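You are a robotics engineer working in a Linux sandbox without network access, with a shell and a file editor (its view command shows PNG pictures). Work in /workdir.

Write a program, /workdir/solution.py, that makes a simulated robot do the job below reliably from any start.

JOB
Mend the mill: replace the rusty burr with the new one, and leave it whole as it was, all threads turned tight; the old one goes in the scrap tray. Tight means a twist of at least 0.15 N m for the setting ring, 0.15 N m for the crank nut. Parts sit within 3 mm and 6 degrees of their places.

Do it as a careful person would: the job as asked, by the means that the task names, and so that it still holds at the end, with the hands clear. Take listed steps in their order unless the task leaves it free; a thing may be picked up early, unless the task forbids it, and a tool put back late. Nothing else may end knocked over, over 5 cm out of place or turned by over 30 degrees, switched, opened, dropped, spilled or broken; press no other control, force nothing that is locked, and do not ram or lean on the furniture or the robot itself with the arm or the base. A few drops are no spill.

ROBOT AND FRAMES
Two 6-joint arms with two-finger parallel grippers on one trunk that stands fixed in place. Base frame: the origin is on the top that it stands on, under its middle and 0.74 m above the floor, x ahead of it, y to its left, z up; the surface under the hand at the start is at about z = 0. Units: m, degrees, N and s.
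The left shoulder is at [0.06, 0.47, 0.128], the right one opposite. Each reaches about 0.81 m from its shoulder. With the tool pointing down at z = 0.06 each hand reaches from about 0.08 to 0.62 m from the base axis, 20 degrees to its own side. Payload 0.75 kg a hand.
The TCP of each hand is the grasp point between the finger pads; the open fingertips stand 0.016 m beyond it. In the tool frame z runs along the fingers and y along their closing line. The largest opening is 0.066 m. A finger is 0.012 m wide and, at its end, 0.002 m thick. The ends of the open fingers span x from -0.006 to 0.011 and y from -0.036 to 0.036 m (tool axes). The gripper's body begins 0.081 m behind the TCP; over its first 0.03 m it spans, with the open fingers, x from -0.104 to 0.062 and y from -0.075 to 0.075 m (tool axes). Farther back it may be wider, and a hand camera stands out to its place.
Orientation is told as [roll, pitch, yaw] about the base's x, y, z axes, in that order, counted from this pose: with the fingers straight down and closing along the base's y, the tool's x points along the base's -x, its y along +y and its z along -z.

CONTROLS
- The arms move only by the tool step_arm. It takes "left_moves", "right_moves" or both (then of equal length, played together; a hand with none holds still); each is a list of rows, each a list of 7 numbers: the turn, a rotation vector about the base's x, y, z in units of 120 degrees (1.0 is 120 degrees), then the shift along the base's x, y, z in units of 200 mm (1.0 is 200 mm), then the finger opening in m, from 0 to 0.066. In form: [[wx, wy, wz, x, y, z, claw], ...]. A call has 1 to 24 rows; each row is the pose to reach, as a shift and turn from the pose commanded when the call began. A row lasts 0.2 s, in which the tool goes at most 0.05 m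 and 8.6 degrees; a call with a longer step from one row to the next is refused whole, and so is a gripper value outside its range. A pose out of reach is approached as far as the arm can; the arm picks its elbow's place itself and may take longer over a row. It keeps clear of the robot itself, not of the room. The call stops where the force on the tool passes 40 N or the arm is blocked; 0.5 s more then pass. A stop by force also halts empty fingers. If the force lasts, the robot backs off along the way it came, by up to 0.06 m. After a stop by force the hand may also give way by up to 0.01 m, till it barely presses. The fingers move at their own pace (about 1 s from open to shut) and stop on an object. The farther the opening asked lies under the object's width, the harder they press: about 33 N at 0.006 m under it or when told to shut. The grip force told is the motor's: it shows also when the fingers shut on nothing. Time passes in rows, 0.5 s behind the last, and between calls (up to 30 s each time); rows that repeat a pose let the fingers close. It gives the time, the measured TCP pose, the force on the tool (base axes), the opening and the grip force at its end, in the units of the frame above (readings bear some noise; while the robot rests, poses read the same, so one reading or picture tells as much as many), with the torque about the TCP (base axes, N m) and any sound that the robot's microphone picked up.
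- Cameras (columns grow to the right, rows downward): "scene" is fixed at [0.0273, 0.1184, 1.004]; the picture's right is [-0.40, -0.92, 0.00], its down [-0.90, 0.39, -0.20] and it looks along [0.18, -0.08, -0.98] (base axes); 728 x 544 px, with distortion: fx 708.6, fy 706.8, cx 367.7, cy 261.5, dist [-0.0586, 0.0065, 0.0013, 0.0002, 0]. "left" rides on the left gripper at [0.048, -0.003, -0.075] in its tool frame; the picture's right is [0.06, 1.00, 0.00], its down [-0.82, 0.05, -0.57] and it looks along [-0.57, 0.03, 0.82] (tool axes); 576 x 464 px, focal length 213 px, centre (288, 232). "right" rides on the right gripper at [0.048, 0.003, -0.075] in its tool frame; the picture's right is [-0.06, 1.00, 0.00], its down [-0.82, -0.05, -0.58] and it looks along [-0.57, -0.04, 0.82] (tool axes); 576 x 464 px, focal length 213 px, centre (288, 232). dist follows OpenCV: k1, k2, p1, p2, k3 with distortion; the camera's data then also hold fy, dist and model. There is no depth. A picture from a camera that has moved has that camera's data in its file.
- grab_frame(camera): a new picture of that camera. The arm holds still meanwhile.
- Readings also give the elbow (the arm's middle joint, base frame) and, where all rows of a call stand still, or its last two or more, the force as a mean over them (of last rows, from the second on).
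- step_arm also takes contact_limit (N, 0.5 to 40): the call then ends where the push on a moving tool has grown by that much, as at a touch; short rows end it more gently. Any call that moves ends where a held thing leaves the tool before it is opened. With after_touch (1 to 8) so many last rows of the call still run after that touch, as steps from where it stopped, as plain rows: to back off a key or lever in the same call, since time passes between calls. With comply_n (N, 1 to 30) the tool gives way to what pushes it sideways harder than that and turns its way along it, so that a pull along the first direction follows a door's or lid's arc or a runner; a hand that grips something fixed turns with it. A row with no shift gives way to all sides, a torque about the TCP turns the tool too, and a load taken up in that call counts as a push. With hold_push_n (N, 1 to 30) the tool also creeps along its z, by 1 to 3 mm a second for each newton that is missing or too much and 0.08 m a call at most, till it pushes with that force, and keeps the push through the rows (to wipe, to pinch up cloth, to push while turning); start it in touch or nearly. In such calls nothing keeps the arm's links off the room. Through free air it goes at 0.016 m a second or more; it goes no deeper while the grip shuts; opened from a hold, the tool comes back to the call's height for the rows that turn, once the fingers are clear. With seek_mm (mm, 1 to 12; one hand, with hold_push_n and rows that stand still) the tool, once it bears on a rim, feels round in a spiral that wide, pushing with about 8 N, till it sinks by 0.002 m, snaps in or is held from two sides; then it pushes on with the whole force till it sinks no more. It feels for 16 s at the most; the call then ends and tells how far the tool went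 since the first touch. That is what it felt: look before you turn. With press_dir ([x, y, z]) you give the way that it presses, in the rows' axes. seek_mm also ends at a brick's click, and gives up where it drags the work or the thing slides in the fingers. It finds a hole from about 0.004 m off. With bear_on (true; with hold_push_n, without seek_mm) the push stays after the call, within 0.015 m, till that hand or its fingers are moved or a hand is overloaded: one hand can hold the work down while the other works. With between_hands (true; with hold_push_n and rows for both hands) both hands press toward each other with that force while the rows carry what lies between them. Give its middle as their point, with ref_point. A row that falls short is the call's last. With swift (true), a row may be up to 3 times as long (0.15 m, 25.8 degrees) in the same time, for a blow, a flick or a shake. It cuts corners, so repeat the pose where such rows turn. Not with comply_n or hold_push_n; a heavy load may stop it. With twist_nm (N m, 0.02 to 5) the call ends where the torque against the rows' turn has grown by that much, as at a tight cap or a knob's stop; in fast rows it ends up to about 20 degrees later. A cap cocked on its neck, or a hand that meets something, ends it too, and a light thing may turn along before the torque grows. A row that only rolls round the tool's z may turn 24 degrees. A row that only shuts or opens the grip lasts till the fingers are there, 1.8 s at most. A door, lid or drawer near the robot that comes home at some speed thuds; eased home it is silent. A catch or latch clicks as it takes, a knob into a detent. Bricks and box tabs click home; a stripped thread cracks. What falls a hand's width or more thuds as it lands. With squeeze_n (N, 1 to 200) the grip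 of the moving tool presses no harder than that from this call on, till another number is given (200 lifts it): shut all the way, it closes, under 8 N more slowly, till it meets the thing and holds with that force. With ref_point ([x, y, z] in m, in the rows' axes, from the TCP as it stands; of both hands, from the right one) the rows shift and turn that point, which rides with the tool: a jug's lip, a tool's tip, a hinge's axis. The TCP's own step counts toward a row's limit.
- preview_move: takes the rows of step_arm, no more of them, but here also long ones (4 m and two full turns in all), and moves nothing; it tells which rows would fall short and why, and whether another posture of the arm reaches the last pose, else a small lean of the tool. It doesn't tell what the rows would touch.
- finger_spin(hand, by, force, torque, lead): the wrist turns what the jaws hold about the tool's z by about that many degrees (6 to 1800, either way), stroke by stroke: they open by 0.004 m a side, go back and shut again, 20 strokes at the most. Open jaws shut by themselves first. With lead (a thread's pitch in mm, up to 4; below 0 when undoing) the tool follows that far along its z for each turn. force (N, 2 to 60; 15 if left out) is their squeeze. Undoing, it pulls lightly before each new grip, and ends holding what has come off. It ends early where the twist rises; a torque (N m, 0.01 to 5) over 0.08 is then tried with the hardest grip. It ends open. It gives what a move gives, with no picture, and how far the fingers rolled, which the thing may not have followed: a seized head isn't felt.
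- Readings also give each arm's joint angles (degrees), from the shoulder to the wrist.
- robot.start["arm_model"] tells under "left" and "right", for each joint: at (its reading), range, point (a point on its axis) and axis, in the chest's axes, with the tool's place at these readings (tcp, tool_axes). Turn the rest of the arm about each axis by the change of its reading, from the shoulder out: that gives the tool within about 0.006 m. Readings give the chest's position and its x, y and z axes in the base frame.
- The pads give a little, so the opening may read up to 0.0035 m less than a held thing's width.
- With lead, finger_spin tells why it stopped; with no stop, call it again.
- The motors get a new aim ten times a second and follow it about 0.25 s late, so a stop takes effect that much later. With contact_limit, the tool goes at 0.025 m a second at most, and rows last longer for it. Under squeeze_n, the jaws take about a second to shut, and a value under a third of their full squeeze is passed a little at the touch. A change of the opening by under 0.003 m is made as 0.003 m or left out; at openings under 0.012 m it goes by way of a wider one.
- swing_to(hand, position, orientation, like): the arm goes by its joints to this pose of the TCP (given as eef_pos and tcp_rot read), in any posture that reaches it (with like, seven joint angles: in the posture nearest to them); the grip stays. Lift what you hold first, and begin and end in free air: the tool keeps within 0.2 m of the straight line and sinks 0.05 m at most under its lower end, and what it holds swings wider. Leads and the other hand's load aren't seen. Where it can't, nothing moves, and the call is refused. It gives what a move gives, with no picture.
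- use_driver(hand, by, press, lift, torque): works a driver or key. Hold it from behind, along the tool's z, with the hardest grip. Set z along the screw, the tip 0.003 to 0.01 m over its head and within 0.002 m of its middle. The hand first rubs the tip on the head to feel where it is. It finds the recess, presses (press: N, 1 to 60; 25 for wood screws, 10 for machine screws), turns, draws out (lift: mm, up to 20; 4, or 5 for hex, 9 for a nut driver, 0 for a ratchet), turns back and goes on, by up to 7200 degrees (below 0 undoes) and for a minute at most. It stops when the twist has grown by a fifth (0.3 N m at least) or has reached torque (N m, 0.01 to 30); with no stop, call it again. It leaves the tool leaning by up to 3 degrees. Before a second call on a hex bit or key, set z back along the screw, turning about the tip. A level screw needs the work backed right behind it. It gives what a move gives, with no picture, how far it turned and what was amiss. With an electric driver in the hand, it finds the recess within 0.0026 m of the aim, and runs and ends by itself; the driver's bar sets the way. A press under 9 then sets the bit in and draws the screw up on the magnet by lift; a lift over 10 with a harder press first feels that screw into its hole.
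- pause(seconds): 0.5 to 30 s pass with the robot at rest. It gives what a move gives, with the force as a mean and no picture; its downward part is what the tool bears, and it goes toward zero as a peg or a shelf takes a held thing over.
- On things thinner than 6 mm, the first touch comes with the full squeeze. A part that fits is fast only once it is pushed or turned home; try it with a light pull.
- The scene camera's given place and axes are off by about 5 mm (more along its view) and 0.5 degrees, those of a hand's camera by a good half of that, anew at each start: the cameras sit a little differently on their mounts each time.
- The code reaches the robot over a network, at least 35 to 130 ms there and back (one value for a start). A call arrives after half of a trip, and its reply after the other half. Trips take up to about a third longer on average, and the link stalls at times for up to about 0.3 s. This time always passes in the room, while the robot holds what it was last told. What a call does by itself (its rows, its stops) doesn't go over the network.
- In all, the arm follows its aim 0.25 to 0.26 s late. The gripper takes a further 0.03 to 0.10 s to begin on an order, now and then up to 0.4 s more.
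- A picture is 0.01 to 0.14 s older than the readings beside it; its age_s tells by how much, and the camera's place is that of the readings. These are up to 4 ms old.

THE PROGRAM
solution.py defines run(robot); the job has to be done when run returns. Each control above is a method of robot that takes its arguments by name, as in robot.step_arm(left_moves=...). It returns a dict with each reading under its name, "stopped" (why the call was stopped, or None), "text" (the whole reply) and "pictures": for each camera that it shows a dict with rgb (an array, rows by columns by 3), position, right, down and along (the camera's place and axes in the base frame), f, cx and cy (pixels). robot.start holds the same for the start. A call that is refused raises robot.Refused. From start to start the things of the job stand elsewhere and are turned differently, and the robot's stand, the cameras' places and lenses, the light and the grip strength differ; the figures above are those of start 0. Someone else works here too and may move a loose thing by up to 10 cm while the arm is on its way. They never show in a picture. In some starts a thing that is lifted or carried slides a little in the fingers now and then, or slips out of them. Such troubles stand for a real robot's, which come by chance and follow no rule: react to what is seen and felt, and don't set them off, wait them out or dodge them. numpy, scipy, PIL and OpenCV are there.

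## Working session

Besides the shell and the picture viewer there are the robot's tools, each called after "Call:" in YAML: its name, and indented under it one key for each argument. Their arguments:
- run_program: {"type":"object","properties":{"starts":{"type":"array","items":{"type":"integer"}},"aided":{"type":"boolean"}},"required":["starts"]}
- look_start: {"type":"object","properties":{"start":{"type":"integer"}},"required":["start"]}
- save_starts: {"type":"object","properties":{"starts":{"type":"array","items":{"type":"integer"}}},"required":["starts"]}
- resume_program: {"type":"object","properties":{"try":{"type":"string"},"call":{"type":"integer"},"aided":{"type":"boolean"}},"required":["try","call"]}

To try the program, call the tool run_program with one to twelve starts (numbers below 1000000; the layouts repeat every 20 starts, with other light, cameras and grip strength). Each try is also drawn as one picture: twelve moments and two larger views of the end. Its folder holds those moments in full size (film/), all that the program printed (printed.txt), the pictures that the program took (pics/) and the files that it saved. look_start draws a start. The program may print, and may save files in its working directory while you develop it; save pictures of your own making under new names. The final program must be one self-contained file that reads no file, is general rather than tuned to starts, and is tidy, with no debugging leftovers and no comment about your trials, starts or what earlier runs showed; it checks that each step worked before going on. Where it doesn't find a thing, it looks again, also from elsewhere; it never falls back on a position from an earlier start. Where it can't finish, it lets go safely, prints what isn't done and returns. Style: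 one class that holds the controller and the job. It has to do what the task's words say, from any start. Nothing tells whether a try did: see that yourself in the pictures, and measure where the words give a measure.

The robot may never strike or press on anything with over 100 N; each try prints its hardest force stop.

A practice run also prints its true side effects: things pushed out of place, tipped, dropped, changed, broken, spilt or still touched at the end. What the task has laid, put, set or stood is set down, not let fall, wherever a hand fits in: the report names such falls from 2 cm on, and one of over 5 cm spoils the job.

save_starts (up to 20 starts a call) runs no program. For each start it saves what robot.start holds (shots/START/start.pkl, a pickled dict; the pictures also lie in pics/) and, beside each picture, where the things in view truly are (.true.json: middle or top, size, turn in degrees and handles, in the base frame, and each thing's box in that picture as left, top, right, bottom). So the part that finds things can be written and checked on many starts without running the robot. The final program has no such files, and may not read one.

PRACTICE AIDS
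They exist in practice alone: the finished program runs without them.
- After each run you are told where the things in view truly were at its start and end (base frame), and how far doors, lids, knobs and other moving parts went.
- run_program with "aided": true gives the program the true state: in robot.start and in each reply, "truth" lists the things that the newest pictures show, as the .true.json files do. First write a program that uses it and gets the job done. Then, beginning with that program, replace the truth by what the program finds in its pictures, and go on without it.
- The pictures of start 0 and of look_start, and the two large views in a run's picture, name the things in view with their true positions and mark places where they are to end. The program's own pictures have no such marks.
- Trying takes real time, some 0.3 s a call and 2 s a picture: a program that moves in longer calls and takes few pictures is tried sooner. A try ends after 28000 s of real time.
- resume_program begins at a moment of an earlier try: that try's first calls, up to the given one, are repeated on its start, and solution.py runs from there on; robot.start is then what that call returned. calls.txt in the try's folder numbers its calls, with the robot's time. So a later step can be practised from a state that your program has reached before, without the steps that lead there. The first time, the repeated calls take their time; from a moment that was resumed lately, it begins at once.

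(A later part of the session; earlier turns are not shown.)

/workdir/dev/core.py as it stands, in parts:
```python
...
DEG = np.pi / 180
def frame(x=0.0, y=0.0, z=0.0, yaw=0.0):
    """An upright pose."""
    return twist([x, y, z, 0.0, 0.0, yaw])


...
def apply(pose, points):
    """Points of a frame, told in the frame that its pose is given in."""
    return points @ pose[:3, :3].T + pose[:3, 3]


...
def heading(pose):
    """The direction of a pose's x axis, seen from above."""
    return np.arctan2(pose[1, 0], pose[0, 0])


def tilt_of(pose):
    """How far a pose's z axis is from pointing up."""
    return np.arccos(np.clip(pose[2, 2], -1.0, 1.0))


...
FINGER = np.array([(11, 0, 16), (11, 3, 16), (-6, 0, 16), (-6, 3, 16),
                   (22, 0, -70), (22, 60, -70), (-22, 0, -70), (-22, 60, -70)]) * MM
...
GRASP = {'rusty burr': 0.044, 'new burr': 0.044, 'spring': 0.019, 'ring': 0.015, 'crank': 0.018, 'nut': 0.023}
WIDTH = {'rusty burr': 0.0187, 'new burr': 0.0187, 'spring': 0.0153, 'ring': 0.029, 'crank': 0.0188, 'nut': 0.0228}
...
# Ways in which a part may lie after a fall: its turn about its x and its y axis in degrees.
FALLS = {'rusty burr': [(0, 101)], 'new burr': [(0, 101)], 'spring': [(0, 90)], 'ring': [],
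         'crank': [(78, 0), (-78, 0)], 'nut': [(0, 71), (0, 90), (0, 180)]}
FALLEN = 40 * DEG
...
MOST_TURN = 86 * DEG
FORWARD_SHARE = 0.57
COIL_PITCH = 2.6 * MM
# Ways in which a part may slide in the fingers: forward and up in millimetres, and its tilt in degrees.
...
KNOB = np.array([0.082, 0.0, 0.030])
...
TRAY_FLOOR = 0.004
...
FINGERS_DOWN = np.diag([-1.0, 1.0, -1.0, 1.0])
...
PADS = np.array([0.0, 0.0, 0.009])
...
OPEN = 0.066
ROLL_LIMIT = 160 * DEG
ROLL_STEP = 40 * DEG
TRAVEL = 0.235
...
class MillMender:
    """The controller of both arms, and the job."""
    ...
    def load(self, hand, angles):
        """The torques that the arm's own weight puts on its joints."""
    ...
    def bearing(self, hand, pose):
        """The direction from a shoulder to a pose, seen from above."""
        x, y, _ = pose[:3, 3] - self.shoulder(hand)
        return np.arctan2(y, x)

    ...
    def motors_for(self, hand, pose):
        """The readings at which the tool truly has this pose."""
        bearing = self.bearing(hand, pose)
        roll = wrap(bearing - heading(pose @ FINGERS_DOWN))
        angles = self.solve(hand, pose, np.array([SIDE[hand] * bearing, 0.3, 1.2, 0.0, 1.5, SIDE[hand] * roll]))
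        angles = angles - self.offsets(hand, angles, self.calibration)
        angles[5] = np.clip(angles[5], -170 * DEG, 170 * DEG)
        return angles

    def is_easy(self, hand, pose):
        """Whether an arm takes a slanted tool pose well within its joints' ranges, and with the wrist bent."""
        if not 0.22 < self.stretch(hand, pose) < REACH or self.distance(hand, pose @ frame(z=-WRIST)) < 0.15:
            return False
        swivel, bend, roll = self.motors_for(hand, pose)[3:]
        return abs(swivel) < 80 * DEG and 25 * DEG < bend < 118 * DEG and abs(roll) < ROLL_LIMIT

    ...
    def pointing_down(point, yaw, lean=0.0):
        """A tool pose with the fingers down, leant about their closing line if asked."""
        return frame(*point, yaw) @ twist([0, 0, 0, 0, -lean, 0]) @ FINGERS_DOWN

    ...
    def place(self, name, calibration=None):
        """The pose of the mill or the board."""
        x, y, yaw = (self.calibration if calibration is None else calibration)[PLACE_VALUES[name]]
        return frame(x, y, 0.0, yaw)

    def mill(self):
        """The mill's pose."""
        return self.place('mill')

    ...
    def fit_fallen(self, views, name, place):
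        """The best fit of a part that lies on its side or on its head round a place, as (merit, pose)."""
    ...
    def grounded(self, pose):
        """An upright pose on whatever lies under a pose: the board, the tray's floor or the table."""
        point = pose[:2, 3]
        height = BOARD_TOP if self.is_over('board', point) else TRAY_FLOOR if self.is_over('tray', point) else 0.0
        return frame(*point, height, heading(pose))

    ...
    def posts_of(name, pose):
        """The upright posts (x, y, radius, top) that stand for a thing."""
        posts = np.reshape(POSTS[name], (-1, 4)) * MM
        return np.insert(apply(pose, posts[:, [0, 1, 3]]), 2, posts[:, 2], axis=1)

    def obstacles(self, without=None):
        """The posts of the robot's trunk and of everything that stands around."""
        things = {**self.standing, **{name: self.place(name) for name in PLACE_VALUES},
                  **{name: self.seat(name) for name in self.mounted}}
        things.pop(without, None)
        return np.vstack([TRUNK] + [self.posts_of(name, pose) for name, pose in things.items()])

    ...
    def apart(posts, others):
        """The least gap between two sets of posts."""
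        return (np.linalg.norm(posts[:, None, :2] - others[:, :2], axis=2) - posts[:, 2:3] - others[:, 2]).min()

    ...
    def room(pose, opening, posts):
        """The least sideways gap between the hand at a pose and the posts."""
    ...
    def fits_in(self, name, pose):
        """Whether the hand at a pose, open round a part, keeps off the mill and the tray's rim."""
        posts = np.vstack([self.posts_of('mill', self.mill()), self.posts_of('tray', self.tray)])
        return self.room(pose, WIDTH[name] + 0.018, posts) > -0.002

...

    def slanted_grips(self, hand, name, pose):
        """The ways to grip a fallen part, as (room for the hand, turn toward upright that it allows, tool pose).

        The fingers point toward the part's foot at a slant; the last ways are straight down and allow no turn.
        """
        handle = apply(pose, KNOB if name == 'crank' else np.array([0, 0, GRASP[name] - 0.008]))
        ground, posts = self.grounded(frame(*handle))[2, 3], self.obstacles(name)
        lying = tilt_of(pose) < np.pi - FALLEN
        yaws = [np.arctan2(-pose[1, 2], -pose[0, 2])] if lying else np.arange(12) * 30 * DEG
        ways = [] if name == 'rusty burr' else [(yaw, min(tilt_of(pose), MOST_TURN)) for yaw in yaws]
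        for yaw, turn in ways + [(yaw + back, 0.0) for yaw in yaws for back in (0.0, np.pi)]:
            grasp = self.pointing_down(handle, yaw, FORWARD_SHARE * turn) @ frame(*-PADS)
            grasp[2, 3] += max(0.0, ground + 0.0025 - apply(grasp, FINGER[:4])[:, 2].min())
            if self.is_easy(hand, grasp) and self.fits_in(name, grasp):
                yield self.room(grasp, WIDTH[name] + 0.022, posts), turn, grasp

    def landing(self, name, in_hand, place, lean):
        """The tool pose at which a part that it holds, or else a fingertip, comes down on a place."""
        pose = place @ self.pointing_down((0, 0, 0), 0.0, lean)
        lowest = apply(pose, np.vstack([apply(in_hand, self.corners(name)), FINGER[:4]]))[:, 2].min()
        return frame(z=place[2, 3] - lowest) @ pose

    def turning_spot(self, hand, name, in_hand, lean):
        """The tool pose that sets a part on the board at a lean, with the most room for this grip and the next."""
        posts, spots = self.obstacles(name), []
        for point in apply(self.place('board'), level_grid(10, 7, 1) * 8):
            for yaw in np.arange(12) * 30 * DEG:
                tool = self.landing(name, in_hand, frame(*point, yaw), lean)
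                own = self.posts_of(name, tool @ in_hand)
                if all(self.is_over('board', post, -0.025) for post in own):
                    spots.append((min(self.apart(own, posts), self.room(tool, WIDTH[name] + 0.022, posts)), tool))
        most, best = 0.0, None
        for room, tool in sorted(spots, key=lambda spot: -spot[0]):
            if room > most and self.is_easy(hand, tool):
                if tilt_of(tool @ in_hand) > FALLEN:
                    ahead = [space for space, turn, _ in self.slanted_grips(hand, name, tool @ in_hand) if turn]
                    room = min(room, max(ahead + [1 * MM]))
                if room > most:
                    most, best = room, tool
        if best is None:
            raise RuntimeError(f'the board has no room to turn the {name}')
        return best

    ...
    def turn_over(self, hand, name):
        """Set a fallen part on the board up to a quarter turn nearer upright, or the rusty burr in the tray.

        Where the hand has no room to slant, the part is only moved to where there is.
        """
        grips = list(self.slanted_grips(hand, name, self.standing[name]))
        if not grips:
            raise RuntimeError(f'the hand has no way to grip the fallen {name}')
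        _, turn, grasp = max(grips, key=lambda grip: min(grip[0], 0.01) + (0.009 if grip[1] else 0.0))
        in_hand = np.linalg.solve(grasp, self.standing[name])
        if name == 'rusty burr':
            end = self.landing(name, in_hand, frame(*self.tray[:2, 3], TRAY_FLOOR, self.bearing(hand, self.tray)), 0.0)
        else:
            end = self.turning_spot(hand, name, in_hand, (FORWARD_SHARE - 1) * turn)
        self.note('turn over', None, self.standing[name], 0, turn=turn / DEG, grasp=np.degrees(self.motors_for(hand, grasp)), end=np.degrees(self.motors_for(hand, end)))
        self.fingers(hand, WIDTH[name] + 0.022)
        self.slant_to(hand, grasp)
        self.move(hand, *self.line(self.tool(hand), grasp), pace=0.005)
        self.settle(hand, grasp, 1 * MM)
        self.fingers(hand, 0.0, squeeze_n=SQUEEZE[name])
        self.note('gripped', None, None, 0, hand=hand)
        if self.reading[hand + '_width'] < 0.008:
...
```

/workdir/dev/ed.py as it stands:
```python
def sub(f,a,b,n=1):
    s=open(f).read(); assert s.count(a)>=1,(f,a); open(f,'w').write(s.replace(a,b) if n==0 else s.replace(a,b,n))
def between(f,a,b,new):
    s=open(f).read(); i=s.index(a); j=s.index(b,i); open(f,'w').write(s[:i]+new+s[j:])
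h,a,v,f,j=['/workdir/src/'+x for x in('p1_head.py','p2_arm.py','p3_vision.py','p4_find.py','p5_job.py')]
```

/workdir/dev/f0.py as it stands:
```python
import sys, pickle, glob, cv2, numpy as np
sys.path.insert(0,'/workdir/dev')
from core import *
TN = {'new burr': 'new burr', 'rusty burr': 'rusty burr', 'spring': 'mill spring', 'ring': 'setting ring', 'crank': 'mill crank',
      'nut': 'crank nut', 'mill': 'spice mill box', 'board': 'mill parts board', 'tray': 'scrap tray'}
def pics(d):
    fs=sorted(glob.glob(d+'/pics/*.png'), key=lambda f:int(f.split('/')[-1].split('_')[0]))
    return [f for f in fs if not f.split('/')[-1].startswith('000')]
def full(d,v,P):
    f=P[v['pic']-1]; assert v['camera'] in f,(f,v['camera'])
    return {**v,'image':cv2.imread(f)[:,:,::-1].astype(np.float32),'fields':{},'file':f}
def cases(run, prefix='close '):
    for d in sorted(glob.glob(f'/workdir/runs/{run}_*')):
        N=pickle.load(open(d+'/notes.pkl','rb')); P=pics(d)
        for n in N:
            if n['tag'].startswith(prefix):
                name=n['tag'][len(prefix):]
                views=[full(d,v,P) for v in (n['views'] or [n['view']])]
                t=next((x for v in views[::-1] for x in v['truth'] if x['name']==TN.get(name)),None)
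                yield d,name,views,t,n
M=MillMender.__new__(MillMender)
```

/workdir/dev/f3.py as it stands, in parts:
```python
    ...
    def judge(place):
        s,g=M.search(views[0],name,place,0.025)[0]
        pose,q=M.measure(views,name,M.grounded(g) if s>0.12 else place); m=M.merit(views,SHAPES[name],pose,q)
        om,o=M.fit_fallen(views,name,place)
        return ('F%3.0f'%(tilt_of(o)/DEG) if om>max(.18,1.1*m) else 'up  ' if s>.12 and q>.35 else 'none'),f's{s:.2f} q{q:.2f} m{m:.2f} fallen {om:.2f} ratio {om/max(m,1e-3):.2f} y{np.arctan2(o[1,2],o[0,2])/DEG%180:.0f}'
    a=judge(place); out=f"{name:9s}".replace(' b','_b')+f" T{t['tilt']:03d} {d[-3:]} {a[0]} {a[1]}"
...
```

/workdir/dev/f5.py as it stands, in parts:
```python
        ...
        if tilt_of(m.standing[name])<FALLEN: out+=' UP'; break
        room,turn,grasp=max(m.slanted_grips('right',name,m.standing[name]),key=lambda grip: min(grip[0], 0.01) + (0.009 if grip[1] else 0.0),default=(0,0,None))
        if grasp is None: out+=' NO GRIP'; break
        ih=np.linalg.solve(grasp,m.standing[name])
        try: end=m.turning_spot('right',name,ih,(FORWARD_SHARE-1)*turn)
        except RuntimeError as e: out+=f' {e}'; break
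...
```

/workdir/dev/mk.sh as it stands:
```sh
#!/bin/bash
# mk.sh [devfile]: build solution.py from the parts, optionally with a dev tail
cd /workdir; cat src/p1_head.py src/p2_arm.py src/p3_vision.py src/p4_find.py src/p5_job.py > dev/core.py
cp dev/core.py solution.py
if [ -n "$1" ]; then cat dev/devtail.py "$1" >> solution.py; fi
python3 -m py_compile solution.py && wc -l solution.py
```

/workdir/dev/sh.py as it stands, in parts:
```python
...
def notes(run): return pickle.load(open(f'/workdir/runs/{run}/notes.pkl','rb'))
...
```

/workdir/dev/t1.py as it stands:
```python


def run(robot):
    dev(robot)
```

```bash
cd /workdir; cat > /tmp/e.py <<'EOF'
exec(open('/workdir/dev/ed.py').read())
sub(a,'''        angles[5] = np.clip(angles[5], -170 * DEG, 170 * DEG)
''','''        angles[4:] = np.clip(angles[4:], -WRIST_RANGE, WRIST_RANGE)
''')
sub(h,'''ROLL_LIMIT = 160 * DEG
''','''WRIST_RANGE = np.array([122, 170]) * DEG
ROLL_LIMIT = 160 * DEG
''')
sub(h,'''FALLS = {'rusty burr': [(0, 101)], 'new burr': [(0, 101)], 'spring': [(0, 90)], 'ring': [],
''','''FALLS = {'rusty burr': [(0, 101), (0, 180)], 'new burr': [(0, 101), (0, 180)], 'spring': [(0, 90)], 'ring': [],
''')
between(j,'    def slanted_grips(','    def landing(','''    def slanted_grips(self, hand, name, pose):
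        """The ways to grip a fallen part, as (room for the hand, turn toward upright, lean, tool pose).

        To turn the part, the fingers point toward its foot at a slant; the other ways serve only to move it.
        """
        handle = apply(pose, KNOB if name == 'crank' else np.array([0, 0, GRASP[name] - 0.008]))
        ground, posts = self.grounded(frame(*handle))[2, 3], self.obstacles(name)
        lying, most = tilt_of(pose) < np.pi - FALLEN, min(tilt_of(pose), MOST_TURN)
        yaws = [np.arctan2(-pose[1, 2], -pose[0, 2])] if lying else np.arange(12) * 30 * DEG
        ways = [] if name == 'rusty burr' else [(yaw, most, FORWARD_SHARE * most) for yaw in yaws]
        ways += [(yaw + back, 0.0, lean * DEG) for lean in (0, 25, -25) for yaw in yaws for back in (0.0, np.pi)]
        for yaw, turn, lean in ways:
            grasp = self.pointing_down(handle, yaw, lean) @ frame(*-PADS)
            grasp[2, 3] += max(0.0, ground + 0.0025 - apply(grasp, FINGER[:4])[:, 2].min())
            if self.is_easy(hand, grasp) and self.fits_in(name, grasp):
                yield self.room(grasp, WIDTH[name] + 0.022, posts), turn, lean, grasp

''')
sub(j,"ahead = [space for space, turn, _ in self.slanted_grips(hand, name, tool @ in_hand) if turn]","ahead = [space for space, turn, _, _ in self.slanted_grips(hand, name, tool @ in_hand) if turn]")
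sub(j,"        _, turn, grasp = max(grips,","        _, turn, lean, grasp = max(grips,")
sub(j,'''            end = self.landing(name, in_hand, frame(*self.tray[:2, 3], TRAY_FLOOR, self.bearing(hand, self.tray)), 0.0)
''','''            end = self.landing(name, in_hand, frame(*self.tray[:2, 3], TRAY_FLOOR, self.bearing(hand, self.tray)), lean)
''')
sub(j,"(FORWARD_SHARE - 1) * turn)","lean - turn)")
EOF
python3 /tmp/e.py; dev/mk.sh dev/t1.py
python3 - <<'EOF'
s=open('/workdir/dev/f5.py').read()
s=s.replace("room,turn,grasp=max","room,turn,lean,grasp=max").replace("default=(0,0,None)","default=(0,0,0,None)").replace("(FORWARD_SHARE-1)*turn","lean-turn").replace("[r{room","[l{lean/DEG:.0f} r{room")
open('/workdir/dev/f5.py','w').write(s)
EOF
python3 dev/f5.py | sed -E 's/ g\[[^]]*\] e\[[^]]*\]//g'
cat > dev/f8.py <<'EOF'
exec(open('/workdir/dev/f0.py').read())
np.set_printoptions(precision=0,suppress=True,linewidth=200)
for s,name,hand in ((107,'new burr','right'),(111,'rusty burr','left'),(119,'rusty burr','left'),(104,'rusty burr','left')):
    d=f'/workdir/runs/050_start{s}'
    N=pickle.load(open(d+'/notes.pkl','rb')); P=pics(d)
    ck=max((pickle.load(open(f,'rb')) for f in glob.glob(d+'/ck_*.pkl')),key=lambda c:c[0])
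    m=MillMender.__new__(MillMender); m.__dict__.update(ck[2]); m.note=lambda *a,**k:None
    for n in [n for n in N if n['tag']=='inspected '+name][:8]:
        views=[full(d,v,P) for v in n['views']]; m.calibration=n['cal']; m.mounted=[]
        t=next(x for v in views for x in v['truth'] if x['name']==name)
        if np.hypot(*(n['pose'][:2,3]-t['centre'][:2]))>0.03 or t['tilt']<30: continue
        om,pose=m.fit_fallen(views,name,m.grounded(n['pose']))
        print(s,om,tilt_of(pose)/DEG,[(round(r*1e3),round(t/DEG),round(l/DEG)) for r,t,l,g in m.slanted_grips(hand,name,pose)][:8]); 
        if s!=104: break
EOF
python3 dev/f8.py
```

```text
1853 solution.py
100 nut      T71 merit 0.55 mill 252 dist 253: [l0 r72 turn 0 -> 70 z16] [l40 r1000 turn 70 -> 0 z8] UP cpu 0.4
100 spring   T90 merit 0.33 mill 135 dist 371: [l0 r14 turn 0 -> 91 z16] [l49 r117 turn 86 -> 5 z7] UP cpu 0.4
100 crank    T78 merit 0.28 mill 419 dist 292: [l0 r100 turn 0 -> 83 z19] [l47 r38 turn 83 -> 0 z8] UP cpu 0.3
101 nut      T180 merit 0.64 mill 274 dist 213: [l49 r62 turn 86 -> 93 z21] [l49 r16 turn 86 -> 7 z9] UP cpu 0.7
101 new burr T101 merit 0.38 mill 228 dist 339: [l0 r-4 turn 0 -> 99 z25] [l49 r11 turn 86 -> 13 z12] UP cpu 1.8
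104 nut      T180 merit 0.59 mill 278 dist 262: [l49 r30 turn 86 -> 93 z21] [l49 r17 turn 86 -> 7 z9] UP cpu 0.9
104 crank    T53 merit 0.34 mill 345 dist 203: [l36 r-4 turn 64 -> 0 z8] UP cpu 0.2
106 nut      T180 merit 0.54 mill 158 dist 344: [l49 r24 turn 86 -> 93 z21] [l49 r12 turn 86 -> 7 z9] UP cpu 0.7
106 spring   T90 merit 0.33 mill 303 dist 267: [l49 r-12 turn 86 -> 3 z7] UP cpu 0.2
108 nut      T140 merit 0.30 mill 169 dist 423: [l0 r4 turn 0 -> 179 z31] [l49 r18 turn 86 -> 95 z22] [l25 r11 turn 0 -> 95 z22] [l49 r3 turn 86 -> 9 z9] UP cpu 2.9
108 spring   T90 merit 0.27 mill 389 dist 416: [l0 r65 turn 0 -> 90 z15] [l49 r15 turn 86 -> 4 z7] UP cpu 1.3
109 nut      T180 merit 0.56 mill 340 dist 208: [l49 r29 turn 86 -> 93 z21] [l49 r8 turn 86 -> 7 z9] UP cpu 1.1
110 nut      T71 merit 0.57 mill 461 dist 282: [l0 r76 turn 0 -> 71 z16] [l41 r1000 turn 71 -> 0 z8] UP cpu 0.3
110 spring   T90 merit 0.16 mill 267 dist 355: [l0 r83 turn 0 -> 90 z15] [l49 r19 turn 86 -> 4 z7] UP cpu 1.6
111 crank    T78 merit 0.22 mill 297 dist 255: [l49 r1000 turn 85 -> 0 z8] UP cpu 0.2
113 nut      T180 merit 0.00 mill 271 dist 273: [l49 r92 turn 86 -> 94 z22] [l49 r9 turn 86 -> 8 z9] UP cpu 0.9
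113 crank    T78 merit 0.33 mill 243 dist 282: [l46 r5 turn 81 -> 0 z8] UP cpu 0.2
115 nut      T72 merit 0.44 mill 289 dist 206: [l0 r8 turn 0 -> 73 z16] [l41 r1000 turn 73 -> 0 z8] UP cpu 0.4
115 crank    T78 merit 0.28 mill 279 dist 280: [l46 r-0 turn 80 -> 0 z8] UP cpu 0.2
119 nut      T72 merit 0.72 mill 254 dist 407: [l42 r4 turn 73 -> 0 z8] UP cpu 0.2
119 spring   T90 merit 0.20 mill 243 dist 252: [l0 r60 turn 0 -> 90 z15] [l49 r36 turn 86 -> 4 z7] UP cpu 1.1
119 crank    T78 merit 0.23 mill 260 dist 235: [l45 r91 turn 78 -> 0 z8] UP cpu 0.2
107 0.20679374674845813 100.59566970960657 [(46, 0, 25), (40, 0, -25)]
111 0.6291571739527315 100.05466935598422 []
119 0.5132701417084466 97.45643412247632 []
104 0.6511921490435776 179.27158159470773 [(-2, 0, 25), (36, 0, 25), (16, 0, 25), (-2, 0, 25), (36, 0, 25), (16, 0, 25), (-3, 0, -25), (32, 0, -25)]
104 0.6013295941485697 179.1953132661342 [(-2, 0, 25), (36, 0, 25), (16, 0, 25), (-2, 0, 25), (36, 0, 25), (16, 0, 25), (-3, 0, -25), (32, 0, -25)]
```

```bash
cd /workdir; cat >> dev/f8.py <<'EOF'
    if s in (111,119):
        print('mill',m.mill()[:2,3]*1e3,heading(m.mill())/DEG,'tray',m.tray[:2,3]*1e3,heading(m.tray)/DEG,'foot',pose[:3,3]*1e3,'axis',pose[:3,2]*100)
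        def fi(name,g):
            posts=np.vstack([m.posts_of('mill', m.mill()), m.posts_of('tray', m.tray)])
            k=min(range(len(posts)),key=lambda i:m.room(g,WIDTH[name]+.018,posts[i:i+1])); print('   ',heading(g@FINGERS_DOWN)/DEG,np.degrees(m.motors_for(hand,g))[3:],m.room(g,WIDTH[name]+.018,posts)*1e3,posts[k]*1e3); return False
        m.fits_in=fi; list(m.slanted_grips(hand,name,pose))
        cv2.imwrite(f'/workdir/v/b{s}.png',np.hstack([v['image'][:,:,::-1] for v in views]))
cv2.imwrite('/workdir/v/a.png',np.vstack([cv2.imread(f'/workdir/v/b{s}.png') for s in (111,119)]))
EOF
python3 dev/f8.py | cut -c1-200
```

```text
107 0.20679374674845813 100.59566970960657 [(46, 0, 25), (40, 0, -25)]
111 0.6291571739527315 100.05466935598422 []
mill [277. -22.] 116.21776454040712 tray [250. 192.] 118.27474964847252 foot [334.  88.  18.] axis [-60.  78. -17.]
    -52.1391458973032 [ 0. 56.  2.] -9.745095725004289 [277. -22.  47.  96.]
    -52.1391458973032 [ 1. 91.  2.] -26.74509572500429 [277. -22.  64.  67.]
119 0.5132701417084466 97.45643412247632 []
mill [164.  -8.] 87.70272357991503 tray [322. 113.] 105.21370849547088 foot [248.  40.  17.] axis [ 99.  -9. -13.]
    174.84338255628435 [  -1.   65. -121.] -36.015085787008545 [164.  -8.  47.  96.]
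    -5.1566174437156524 [-1. 65. 59.] -7.0 [293.  50.   7.  24.]
    174.84338255628435 [  18.   89. -132.] -7.0 [302.  52.   7.  24.]
    -5.1566174437156524 [-31.  51.  86.] -44.40133104165936 [164.  -8.  64.  67.]
    174.84338255628435 [-31.  51. -94.] -64.0 [164.  -8.  64.  67.]
    -5.1566174437156524 [18. 89. 48.] -7.0 [302.  52.   7.  24.]
104 0.6511921490435776 179.27158159470773 [(-2, 0, 25), (36, 0, 25), (16, 0, 25), (-2, 0, 25), (36, 0, 25), (16, 0, 25), (-3, 0, -25), (32, 0, -25)]
104 0.6013295941485697 179.1953132661342 [(-2, 0, 25), (36, 0, 25), (16, 0, 25), (-2, 0, 25), (36, 0, 25), (16, 0, 25), (-3, 0, -25), (32, 0, -25)][ WARN:0@2.449] global loadsave.cpp:1063 imwrite_ Unsupported depth image for selected encoder is fallbacked to CV_8U.
```

View /workdir/v/a.png

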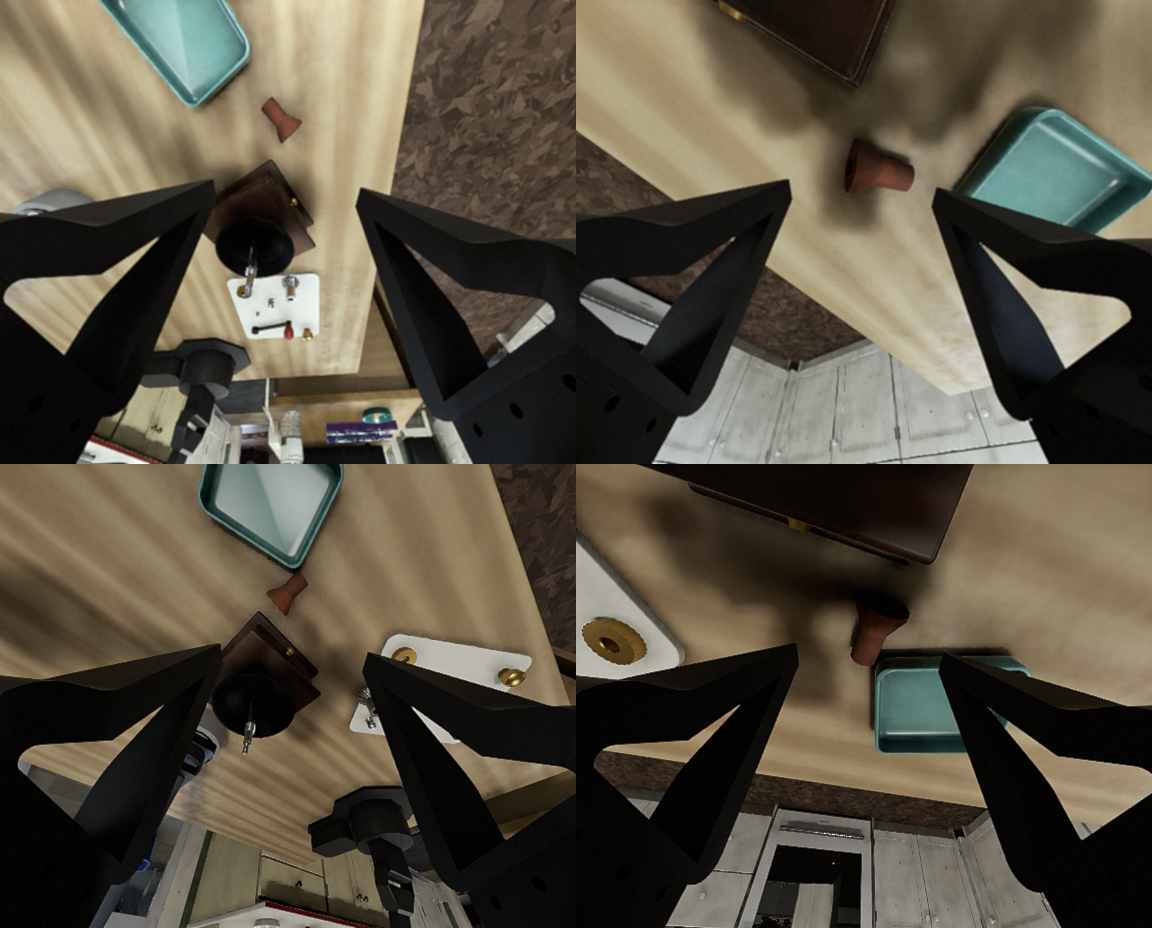

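```bash
cd /workdir; python3 - <<'EOF'
exec(open('/workdir/dev/ed.py').read())
sub(j,"        ways += [(yaw + back, 0.0, lean * DEG) for lean in (0, 25, -25) for yaw in yaws for back in (0.0, np.pi)]\n","        ways += [(yaw + back, 0.0, lean) for lean in SIDE_STEPS for yaw in yaws for back in (0.0, np.pi)]\n".replace('SIDE_STEPS','LEANS'))
sub(h,"COIL_PITCH =","# Leans that the hand may take to get at a fallen part in a tight place.\nLEANS = np.array([0, 12, -12, 25, -25]) * DEG\n# A lying spring shows its coils this far apart.\nCOIL_PITCH =")
s=open('/workdir/dev/f3.py').read()
s=s.replace("return ('F%3.0f'%(tilt_of(o)/DEG) if om>max(.18,1.1*m) else 'up  ' if s>.12 and q>.35 else 'none')","up=s>.12 and q>.35 and m>.1\n        return ('F%3.0f'%(tilt_of(o)/DEG) if om>max(0 if up else .18,1.05*m) else 'up  ' if up else 'none')")
open('/workdir/dev/f3.py','w').write(s)
EOF
dev/mk.sh dev/t1.py; python3 dev/f8.py 2>/dev/null | grep -E "^1[01][0-9] " | cut -c1-150; (python3 dev/f3.py 046 inspected > /tmp/c046.txt &  python3 dev/f3.py 048 close e > /tmp/c048.txt; wait); echo; sort /tmp/c046.txt | awk '{print $1,$2,$4}' | uniq -c; sort -k11 -n /tmp/c046.txt | awk '{print $1,$2,$3,$4,$7,$11}' | tail -8; sort -k7 /tmp/c046.txt | head -4; sort /tmp/c048.txt | cut -c1-135
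```

```text
1856 solution.py
107 0.20679374674845813 100.59566970960657 [(46, 0, 25), (40, 0, -25)]
111 0.6291571739527315 100.05466935598422 [(25, 0, 12)]
119 0.5132701417084466 97.45643412247632 []
104 0.6511921490435776 179.27158159470773 [(16, 0, 12), (4, 0, 12), (16, 0, 12), (4, 0, 12), (1, 0, -12), (21, 0, -12), (1, 0, -12), (21, 0, -12)]
104 0.6013295941485697 179.1953132661342 [(-2, 0, 12), (16, 0, 12), (4, 0, 12), (-2, 0, 12), (16, 0, 12), (4, 0, 12), (1, 0, -12), (21, 0, -12)]

     12 crank T000 up
      2 new_burr T000 up
      2 new_burr T000 none
      7 new_burr T000 up
      1 new_burr T000 none
     10 new_burr T000 up
      3 new_burr T017 up
      1 new_burr T018 up
     12 nut T000 up
     14 ring T000 up
     12 spring T000 up
spring T000 103 up m0.29 0.57
spring T000 117 up m0.30 0.58
spring T000 124 up m0.28 0.58
spring T000 130 up m0.35 0.58
new_burr T000 103 none m0.10 0.59
nut T000 138 up m0.56 0.60
spring T000 138 up m0.24 0.64
spring T000 197 up m0.30 0.64
new_burr  T000 103 none s0.00 q0.00 m0.00 fallen 0.00 ratio 0.00 y0
new_burr  T000 122 none s0.11 q0.33 m0.10 fallen 0.05 ratio 0.45 y37
new_burr  T000 103 none s0.01 q0.34 m0.10 fallen 0.06 ratio 0.59 y133
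spring    T000 138 up   s0.27 q0.48 m0.24 fallen 0.16 ratio 0.64 y147
crank     T000 101 up   s0.60 q0.68 m0.42 fallen 0.11 ratio 0.26 y178 || empty none s0.08 q0.15 m0.01 fallen 0.17 ratio 33.21 y171
crank     T000 108 up   s0.69 q0.77 m0.62 fallen 0.10 ratio 0.16 y136 || empty none s0.01 q0.06 m0.00 fallen 0.10 ratio 53.50 y14
crank     T000 109 up   s0.72 q0.68 m0.52 fallen 0.11 ratio 0.21 y137 || empty none s0.01 q0.03 m0.00 fallen 0.05 ratio 22.91 y126
crank     T000 110 up   s0.56 q0.72 m0.52 fallen 0.11 ratio 0.20 y91 || empty none s0.00 q0.00 m0.00 fallen 0.02 ratio 24.40 y2
crank     T005 106 up   s0.62 q0.73 m0.49 fallen 0.09 ratio 0.18 y108 || empty none s0.01 q0.01 m0.00 fallen 0.06 ratio 55.12 y111
crank     T009 103 up   s0.53 q0.63 m0.36 fallen 0.16 ratio 0.46 y7 || empty none s0.04 q0.09 m0.00 fallen 0.11 ratio 113.19 y88
crank     T053 104 F 69 s0.12 q0.34 m0.13 fallen 0.25 ratio 1.86 y113 || empty none s0.00 q0.03 m0.00 fallen 0.11 ratio 107.90 y144
crank     T078 100 F 81 s0.08 q0.16 m0.04 fallen 0.35 ratio 9.87 y18 || empty none s0.02 q0.00 m0.00 fallen 0.07 ratio 74.63 y87
crank     T078 111 none s0.03 q0.02 m0.00 fallen 0.17 ratio 124.95 y133 || empty none s0.00 q0.02 m0.00 fallen 0.07 ratio 73.14 y127
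crank     T078 113 F 81 s0.08 q0.19 m0.03 fallen 0.32 ratio 9.50 y108 || empty none s0.00 q0.02 m0.00 fallen 0.09 ratio 90.29 y111
crank     T078 115 F 78 s0.16 q0.23 m0.07 fallen 0.22 ratio 3.22 y172 || empty none s0.00 q0.03 m0.00 fallen 0.07 ratio 73.44 y178
crank     T078 119 F 79 s0.14 q0.37 m0.14 fallen 0.25 ratio 1.80 y13 || empty none s0.02 q0.05 m0.01 fallen 0.10 ratio 19.14 y17
new_burr  T000 100 up   s0.48 q0.70 m0.40 fallen 0.11 ratio 0.27 y76 || empty none s0.04 q0.04 m0.00 fallen 0.05 ratio 16.55 y171
new_burr  T000 103 up   s0.53 q0.79 m0.55 fallen 0.09 ratio 0.16 y75 || empty none s0.07 q0.22 m0.02 fallen 0.15 ratio 6.24 y179
new_burr  T000 104 up   s0.54 q0.80 m0.50 fallen 0.06 ratio 0.13 y67 || empty none s0.04 q0.11 m0.01 fallen 0.04 ratio 4.64 y20
new_burr  T000 106 up   s0.56 q0.76 m0.48 fallen 0.07 ratio 0.14 y55 || empty none s0.15 q0.31 m0.06 fallen 0.17 ratio 2.66 y149
new_burr  T000 108 up   s0.41 q0.74 m0.45 fallen 0.06 ratio 0.14 y117 || empty F 95 s0.03 q0.06 m0.00 fallen 0.23 ratio 72.23 y14
new_burr  T000 110 up   s0.57 q0.69 m0.42 fallen 0.08 ratio 0.18 y120 || empty none s0.01 q0.04 m0.00 fallen 0.03 ratio 15.23 y73
new_burr  T000 111 up   s0.39 q0.59 m0.34 fallen 0.08 ratio 0.22 y100 || empty none s0.01 q0.02 m0.00 fallen 0.03 ratio 27.03 y95
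new_burr  T000 113 up   s0.71 q0.76 m0.51 fallen 0.08 ratio 0.16 y106 || empty none s0.02 q0.09 m0.01 fallen 0.02 ratio 3.50 y59
new_burr  T000 115 up   s0.45 q0.73 m0.46 fallen 0.12 ratio 0.25 y144 || empty none s0.36 q0.21 m0.05 fallen 0.01 ratio 0.28 y91
new_burr  T000 119 up   s0.27 q0.68 m0.34 fallen 0.09 ratio 0.26 y3 || empty none s0.09 q0.00 m0.00 fallen 0.03 ratio 34.35 y41
new_burr  T023 109 up   s0.30 q0.39 m0.21 fallen 0.11 ratio 0.51 y177 || empty none s0.05 q0.03 m0.00 fallen 0.02 ratio 17.03 y141
new_burr  T101 101 F 99 s0.06 q0.27 m0.03 fallen 0.39 ratio 11.46 y47 || empty none s0.06 q0.01 m0.00 fallen 0.04 ratio 37.80 y143
nut       T000 111 up   s0.41 q0.77 m0.46 fallen 0.36 ratio 0.78 y173 || empty none s0.00 q0.00 m0.00 fallen 0.00 ratio 0.33 y10
nut       T071 100 F 70 s0.26 q0.39 m0.13 fallen 0.56 ratio 4.44 y10 || empty none s0.01 q0.00 m0.00 fallen 0.00 ratio 0.23 y93
nut       T071 110 F 71 s0.21 q0.38 m0.16 fallen 0.57 ratio 3.60 y140 || empty none s0.00 q0.00 m0.00 fallen 0.00 ratio 0.10 y166
nut       T072 115 F 71 s0.19 q0.37 m0.13 fallen 0.47 ratio 3.66 y51 || empty none s0.02 q0.02 m0.00 fallen 0.02 ratio 14.01 y53
nut       T072 119 F 73 s0.23 q0.36 m0.14 fallen 0.73 ratio 5.05 y178 || empty none s0.02 q0.12 m0.01 fallen 0.04 ratio 2.93 y76
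nut       T140 108 F178 s0.23 q0.25 m0.06 fallen 0.30 ratio 5.01 y172 || empty none s0.00 q0.00 m0.00 fallen 0.01 ratio 14.43 y163
nut       T180 101 F179 s0.79 q0.78 m0.16 fallen 0.64 ratio 4.14 y39 || empty none s0.00 q0.00 m0.00 fallen 0.01 ratio 10.34 y103
nut       T180 104 F178 s0.67 q0.69 m0.27 fallen 0.59 ratio 2.19 y62 || empty none s0.00 q0.01 m0.00 fallen 0.00 ratio 2.83 y106
nut       T180 106 F180 s0.62 q0.82 m0.23 fallen 0.55 ratio 2.42 y137 || empty none s0.10 q0.21 m0.01 fallen 0.10 ratio 8.60 y54
nut       T180 109 F178 s0.81 q0.61 m0.32 fallen 0.54 ratio 1.71 y90 || empty none s0.10 q0.22 m0.05 fallen 0.13 ratio 2.55 y27
nut       T180 113 none s0.00 q0.06 m0.00 fallen 0.00 ratio 2.63 y167 || empty none s0.00 q0.00 m0.00 fallen 0.00 ratio 1.21 y137
ring      T000 100 up   s0.67 q0.73 m0.56 fallen 0.00 ratio 0.00 y0 || empty none s0.00 q0.00 m0.00 fallen 0.00 ratio 0.00 y0
ring      T000 101 up   s0.65 q0.86 m0.66 fallen 0.00 ratio 0.00 y0 || empty none s0.00 q0.00 m0.00 fallen 0.00 ratio 0.00 y0
ring      T000 104 up   s0.52 q0.74 m0.49 fallen 0.00 ratio 0.00 y0 || empty none s0.01 q0.15 m0.01 fallen 0.00 ratio 0.00 y0
ring      T000 108 up   s0.61 q0.74 m0.52 fallen 0.00 ratio 0.00 y0 || empty none s0.01 q0.00 m0.00 fallen 0.00 ratio 0.00 y0
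ring      T000 109 up   s0.70 q0.78 m0.60 fallen 0.00 ratio 0.00 y0 || empty none s0.02 q0.07 m0.01 fallen 0.00 ratio 0.00 y0
ring      T000 110 up   s0.60 q0.78 m0.54 fallen 0.00 ratio 0.00 y0 || empty none s0.01 q0.00 m0.00 fallen 0.00 ratio 0.00 y0
ring      T000 115 up   s0.75 q0.84 m0.63 fallen 0.00 ratio 0.00 y0 || empty none s0.01 q0.00 m0.00 fallen 0.00 ratio 0.00 y0
ring      T000 119 up   s0.66 q0.78 m0.61 fallen 0.00 ratio 0.00 y0 || empty none s0.05 q0.11 m0.01 fallen 0.00 ratio 0.00 y0
ring      T021 103 up   s0.67 q0.71 m0.53 fallen 0.00 ratio 0.00 y0 || empty none s0.01 q0.00 m0.00 fallen 0.00 ratio 0.00 y0
ring      T024 106 up   s0.49 q0.62 m0.45 fallen 0.00 ratio 0.00 y0 || empty none s0.01 q0.16 m0.00 fallen 0.00 ratio 0.00 y0
ring      T180 111 up   s0.43 q0.76 m0.52 fallen 0.00 ratio 0.00 y0 || empty none s0.00 q0.06 m0.00 fallen 0.00 ratio 0.00 y0
spring    T000 101 up   s0.43 q0.66 m0.36 fallen 0.24 ratio 0.66 y45 || empty none s0.04 q0.15 m0.02 fallen 0.01 ratio 0.62 y124
spring    T000 103 up   s0.26 q0.69 m0.31 fallen 0.09 ratio 0.29 y38 || empty none s0.03 q0.06 m0.00 fallen 0.05 ratio 14.29 y88
spring    T000 104 up   s0.38 q0.65 m0.37 fallen 0.16 ratio 0.44 y134 || empty none s0.09 q0.26 m0.02 fallen 0.07 ratio 3.91 y80
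spring    T000 109 up   s0.39 q0.68 m0.34 fallen 0.17 ratio 0.51 y145 || empty none s0.02 q0.12 m0.00 fallen 0.04 ratio 35.13 y177
spring    T000 113 up   s0.40 q0.46 m0.25 fallen 0.21 ratio 0.86 y146 || empty none s0.04 q0.06 m0.00 fallen 0.03 ratio 9.53 y110
spring    T000 115 up   s0.38 q0.68 m0.39 fallen 0.18 ratio 0.48 y87 || empty none s0.00 q0.00 m0.00 fallen 0.02 ratio 17.68 y178
spring    T090 100 F 91 s0.14 q0.55 m0.06 fallen 0.35 ratio 5.45 y103 || empty none s0.01 q0.07 m0.00 fallen 0.02 ratio 18.97 y146
spring    T090 106 F 90 s0.26 q0.59 m0.20 fallen 0.32 ratio 1.59 y141 || empty none s0.04 q0.00 m0.00 fallen 0.01 ratio 7.25 y16
spring    T090 108 F 90 s0.15 q0.54 m0.16 fallen 0.25 ratio 1.57 y22 || empty none s0.03 q0.23 m0.02 fallen 0.05 ratio 2.60 y121
spring    T090 110 F 90 s0.20 q0.48 m0.15 fallen 0.17 ratio 1.14 y133 || empty none s0.02 q0.12 m0.02 fallen 0.01 ratio 0.44 y113
spring    T090 119 F 90 s0.16 q0.46 m0.13 fallen 0.22 ratio 1.74 y91 || empty none s0.01 q0.00 m0.00 fallen 0.01 ratio 6.65 y154
spring    T180 111 up   s0.33 q0.70 m0.42 fallen 0.16 ratio 0.39 y176 || empty none s0.08 q0.10 m0.02 fallen 0.06 ratio 3.46 y88
```

```bash
cd /workdir && cp -r src src_051 && python3 dev/final.py && cp solution.py solution_051.py && wc solution.py && python3 -c "import ast;ast.parse(open('solution.py').read())" && ls runs | tail -5
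```

```text
uncalled __init__
no doc __init__
no doc grasp
no doc misses
1706 lines
 1705 11002 90295 solution.py
050_start104
050_start107
050_start111
050_start115
050_start119
```

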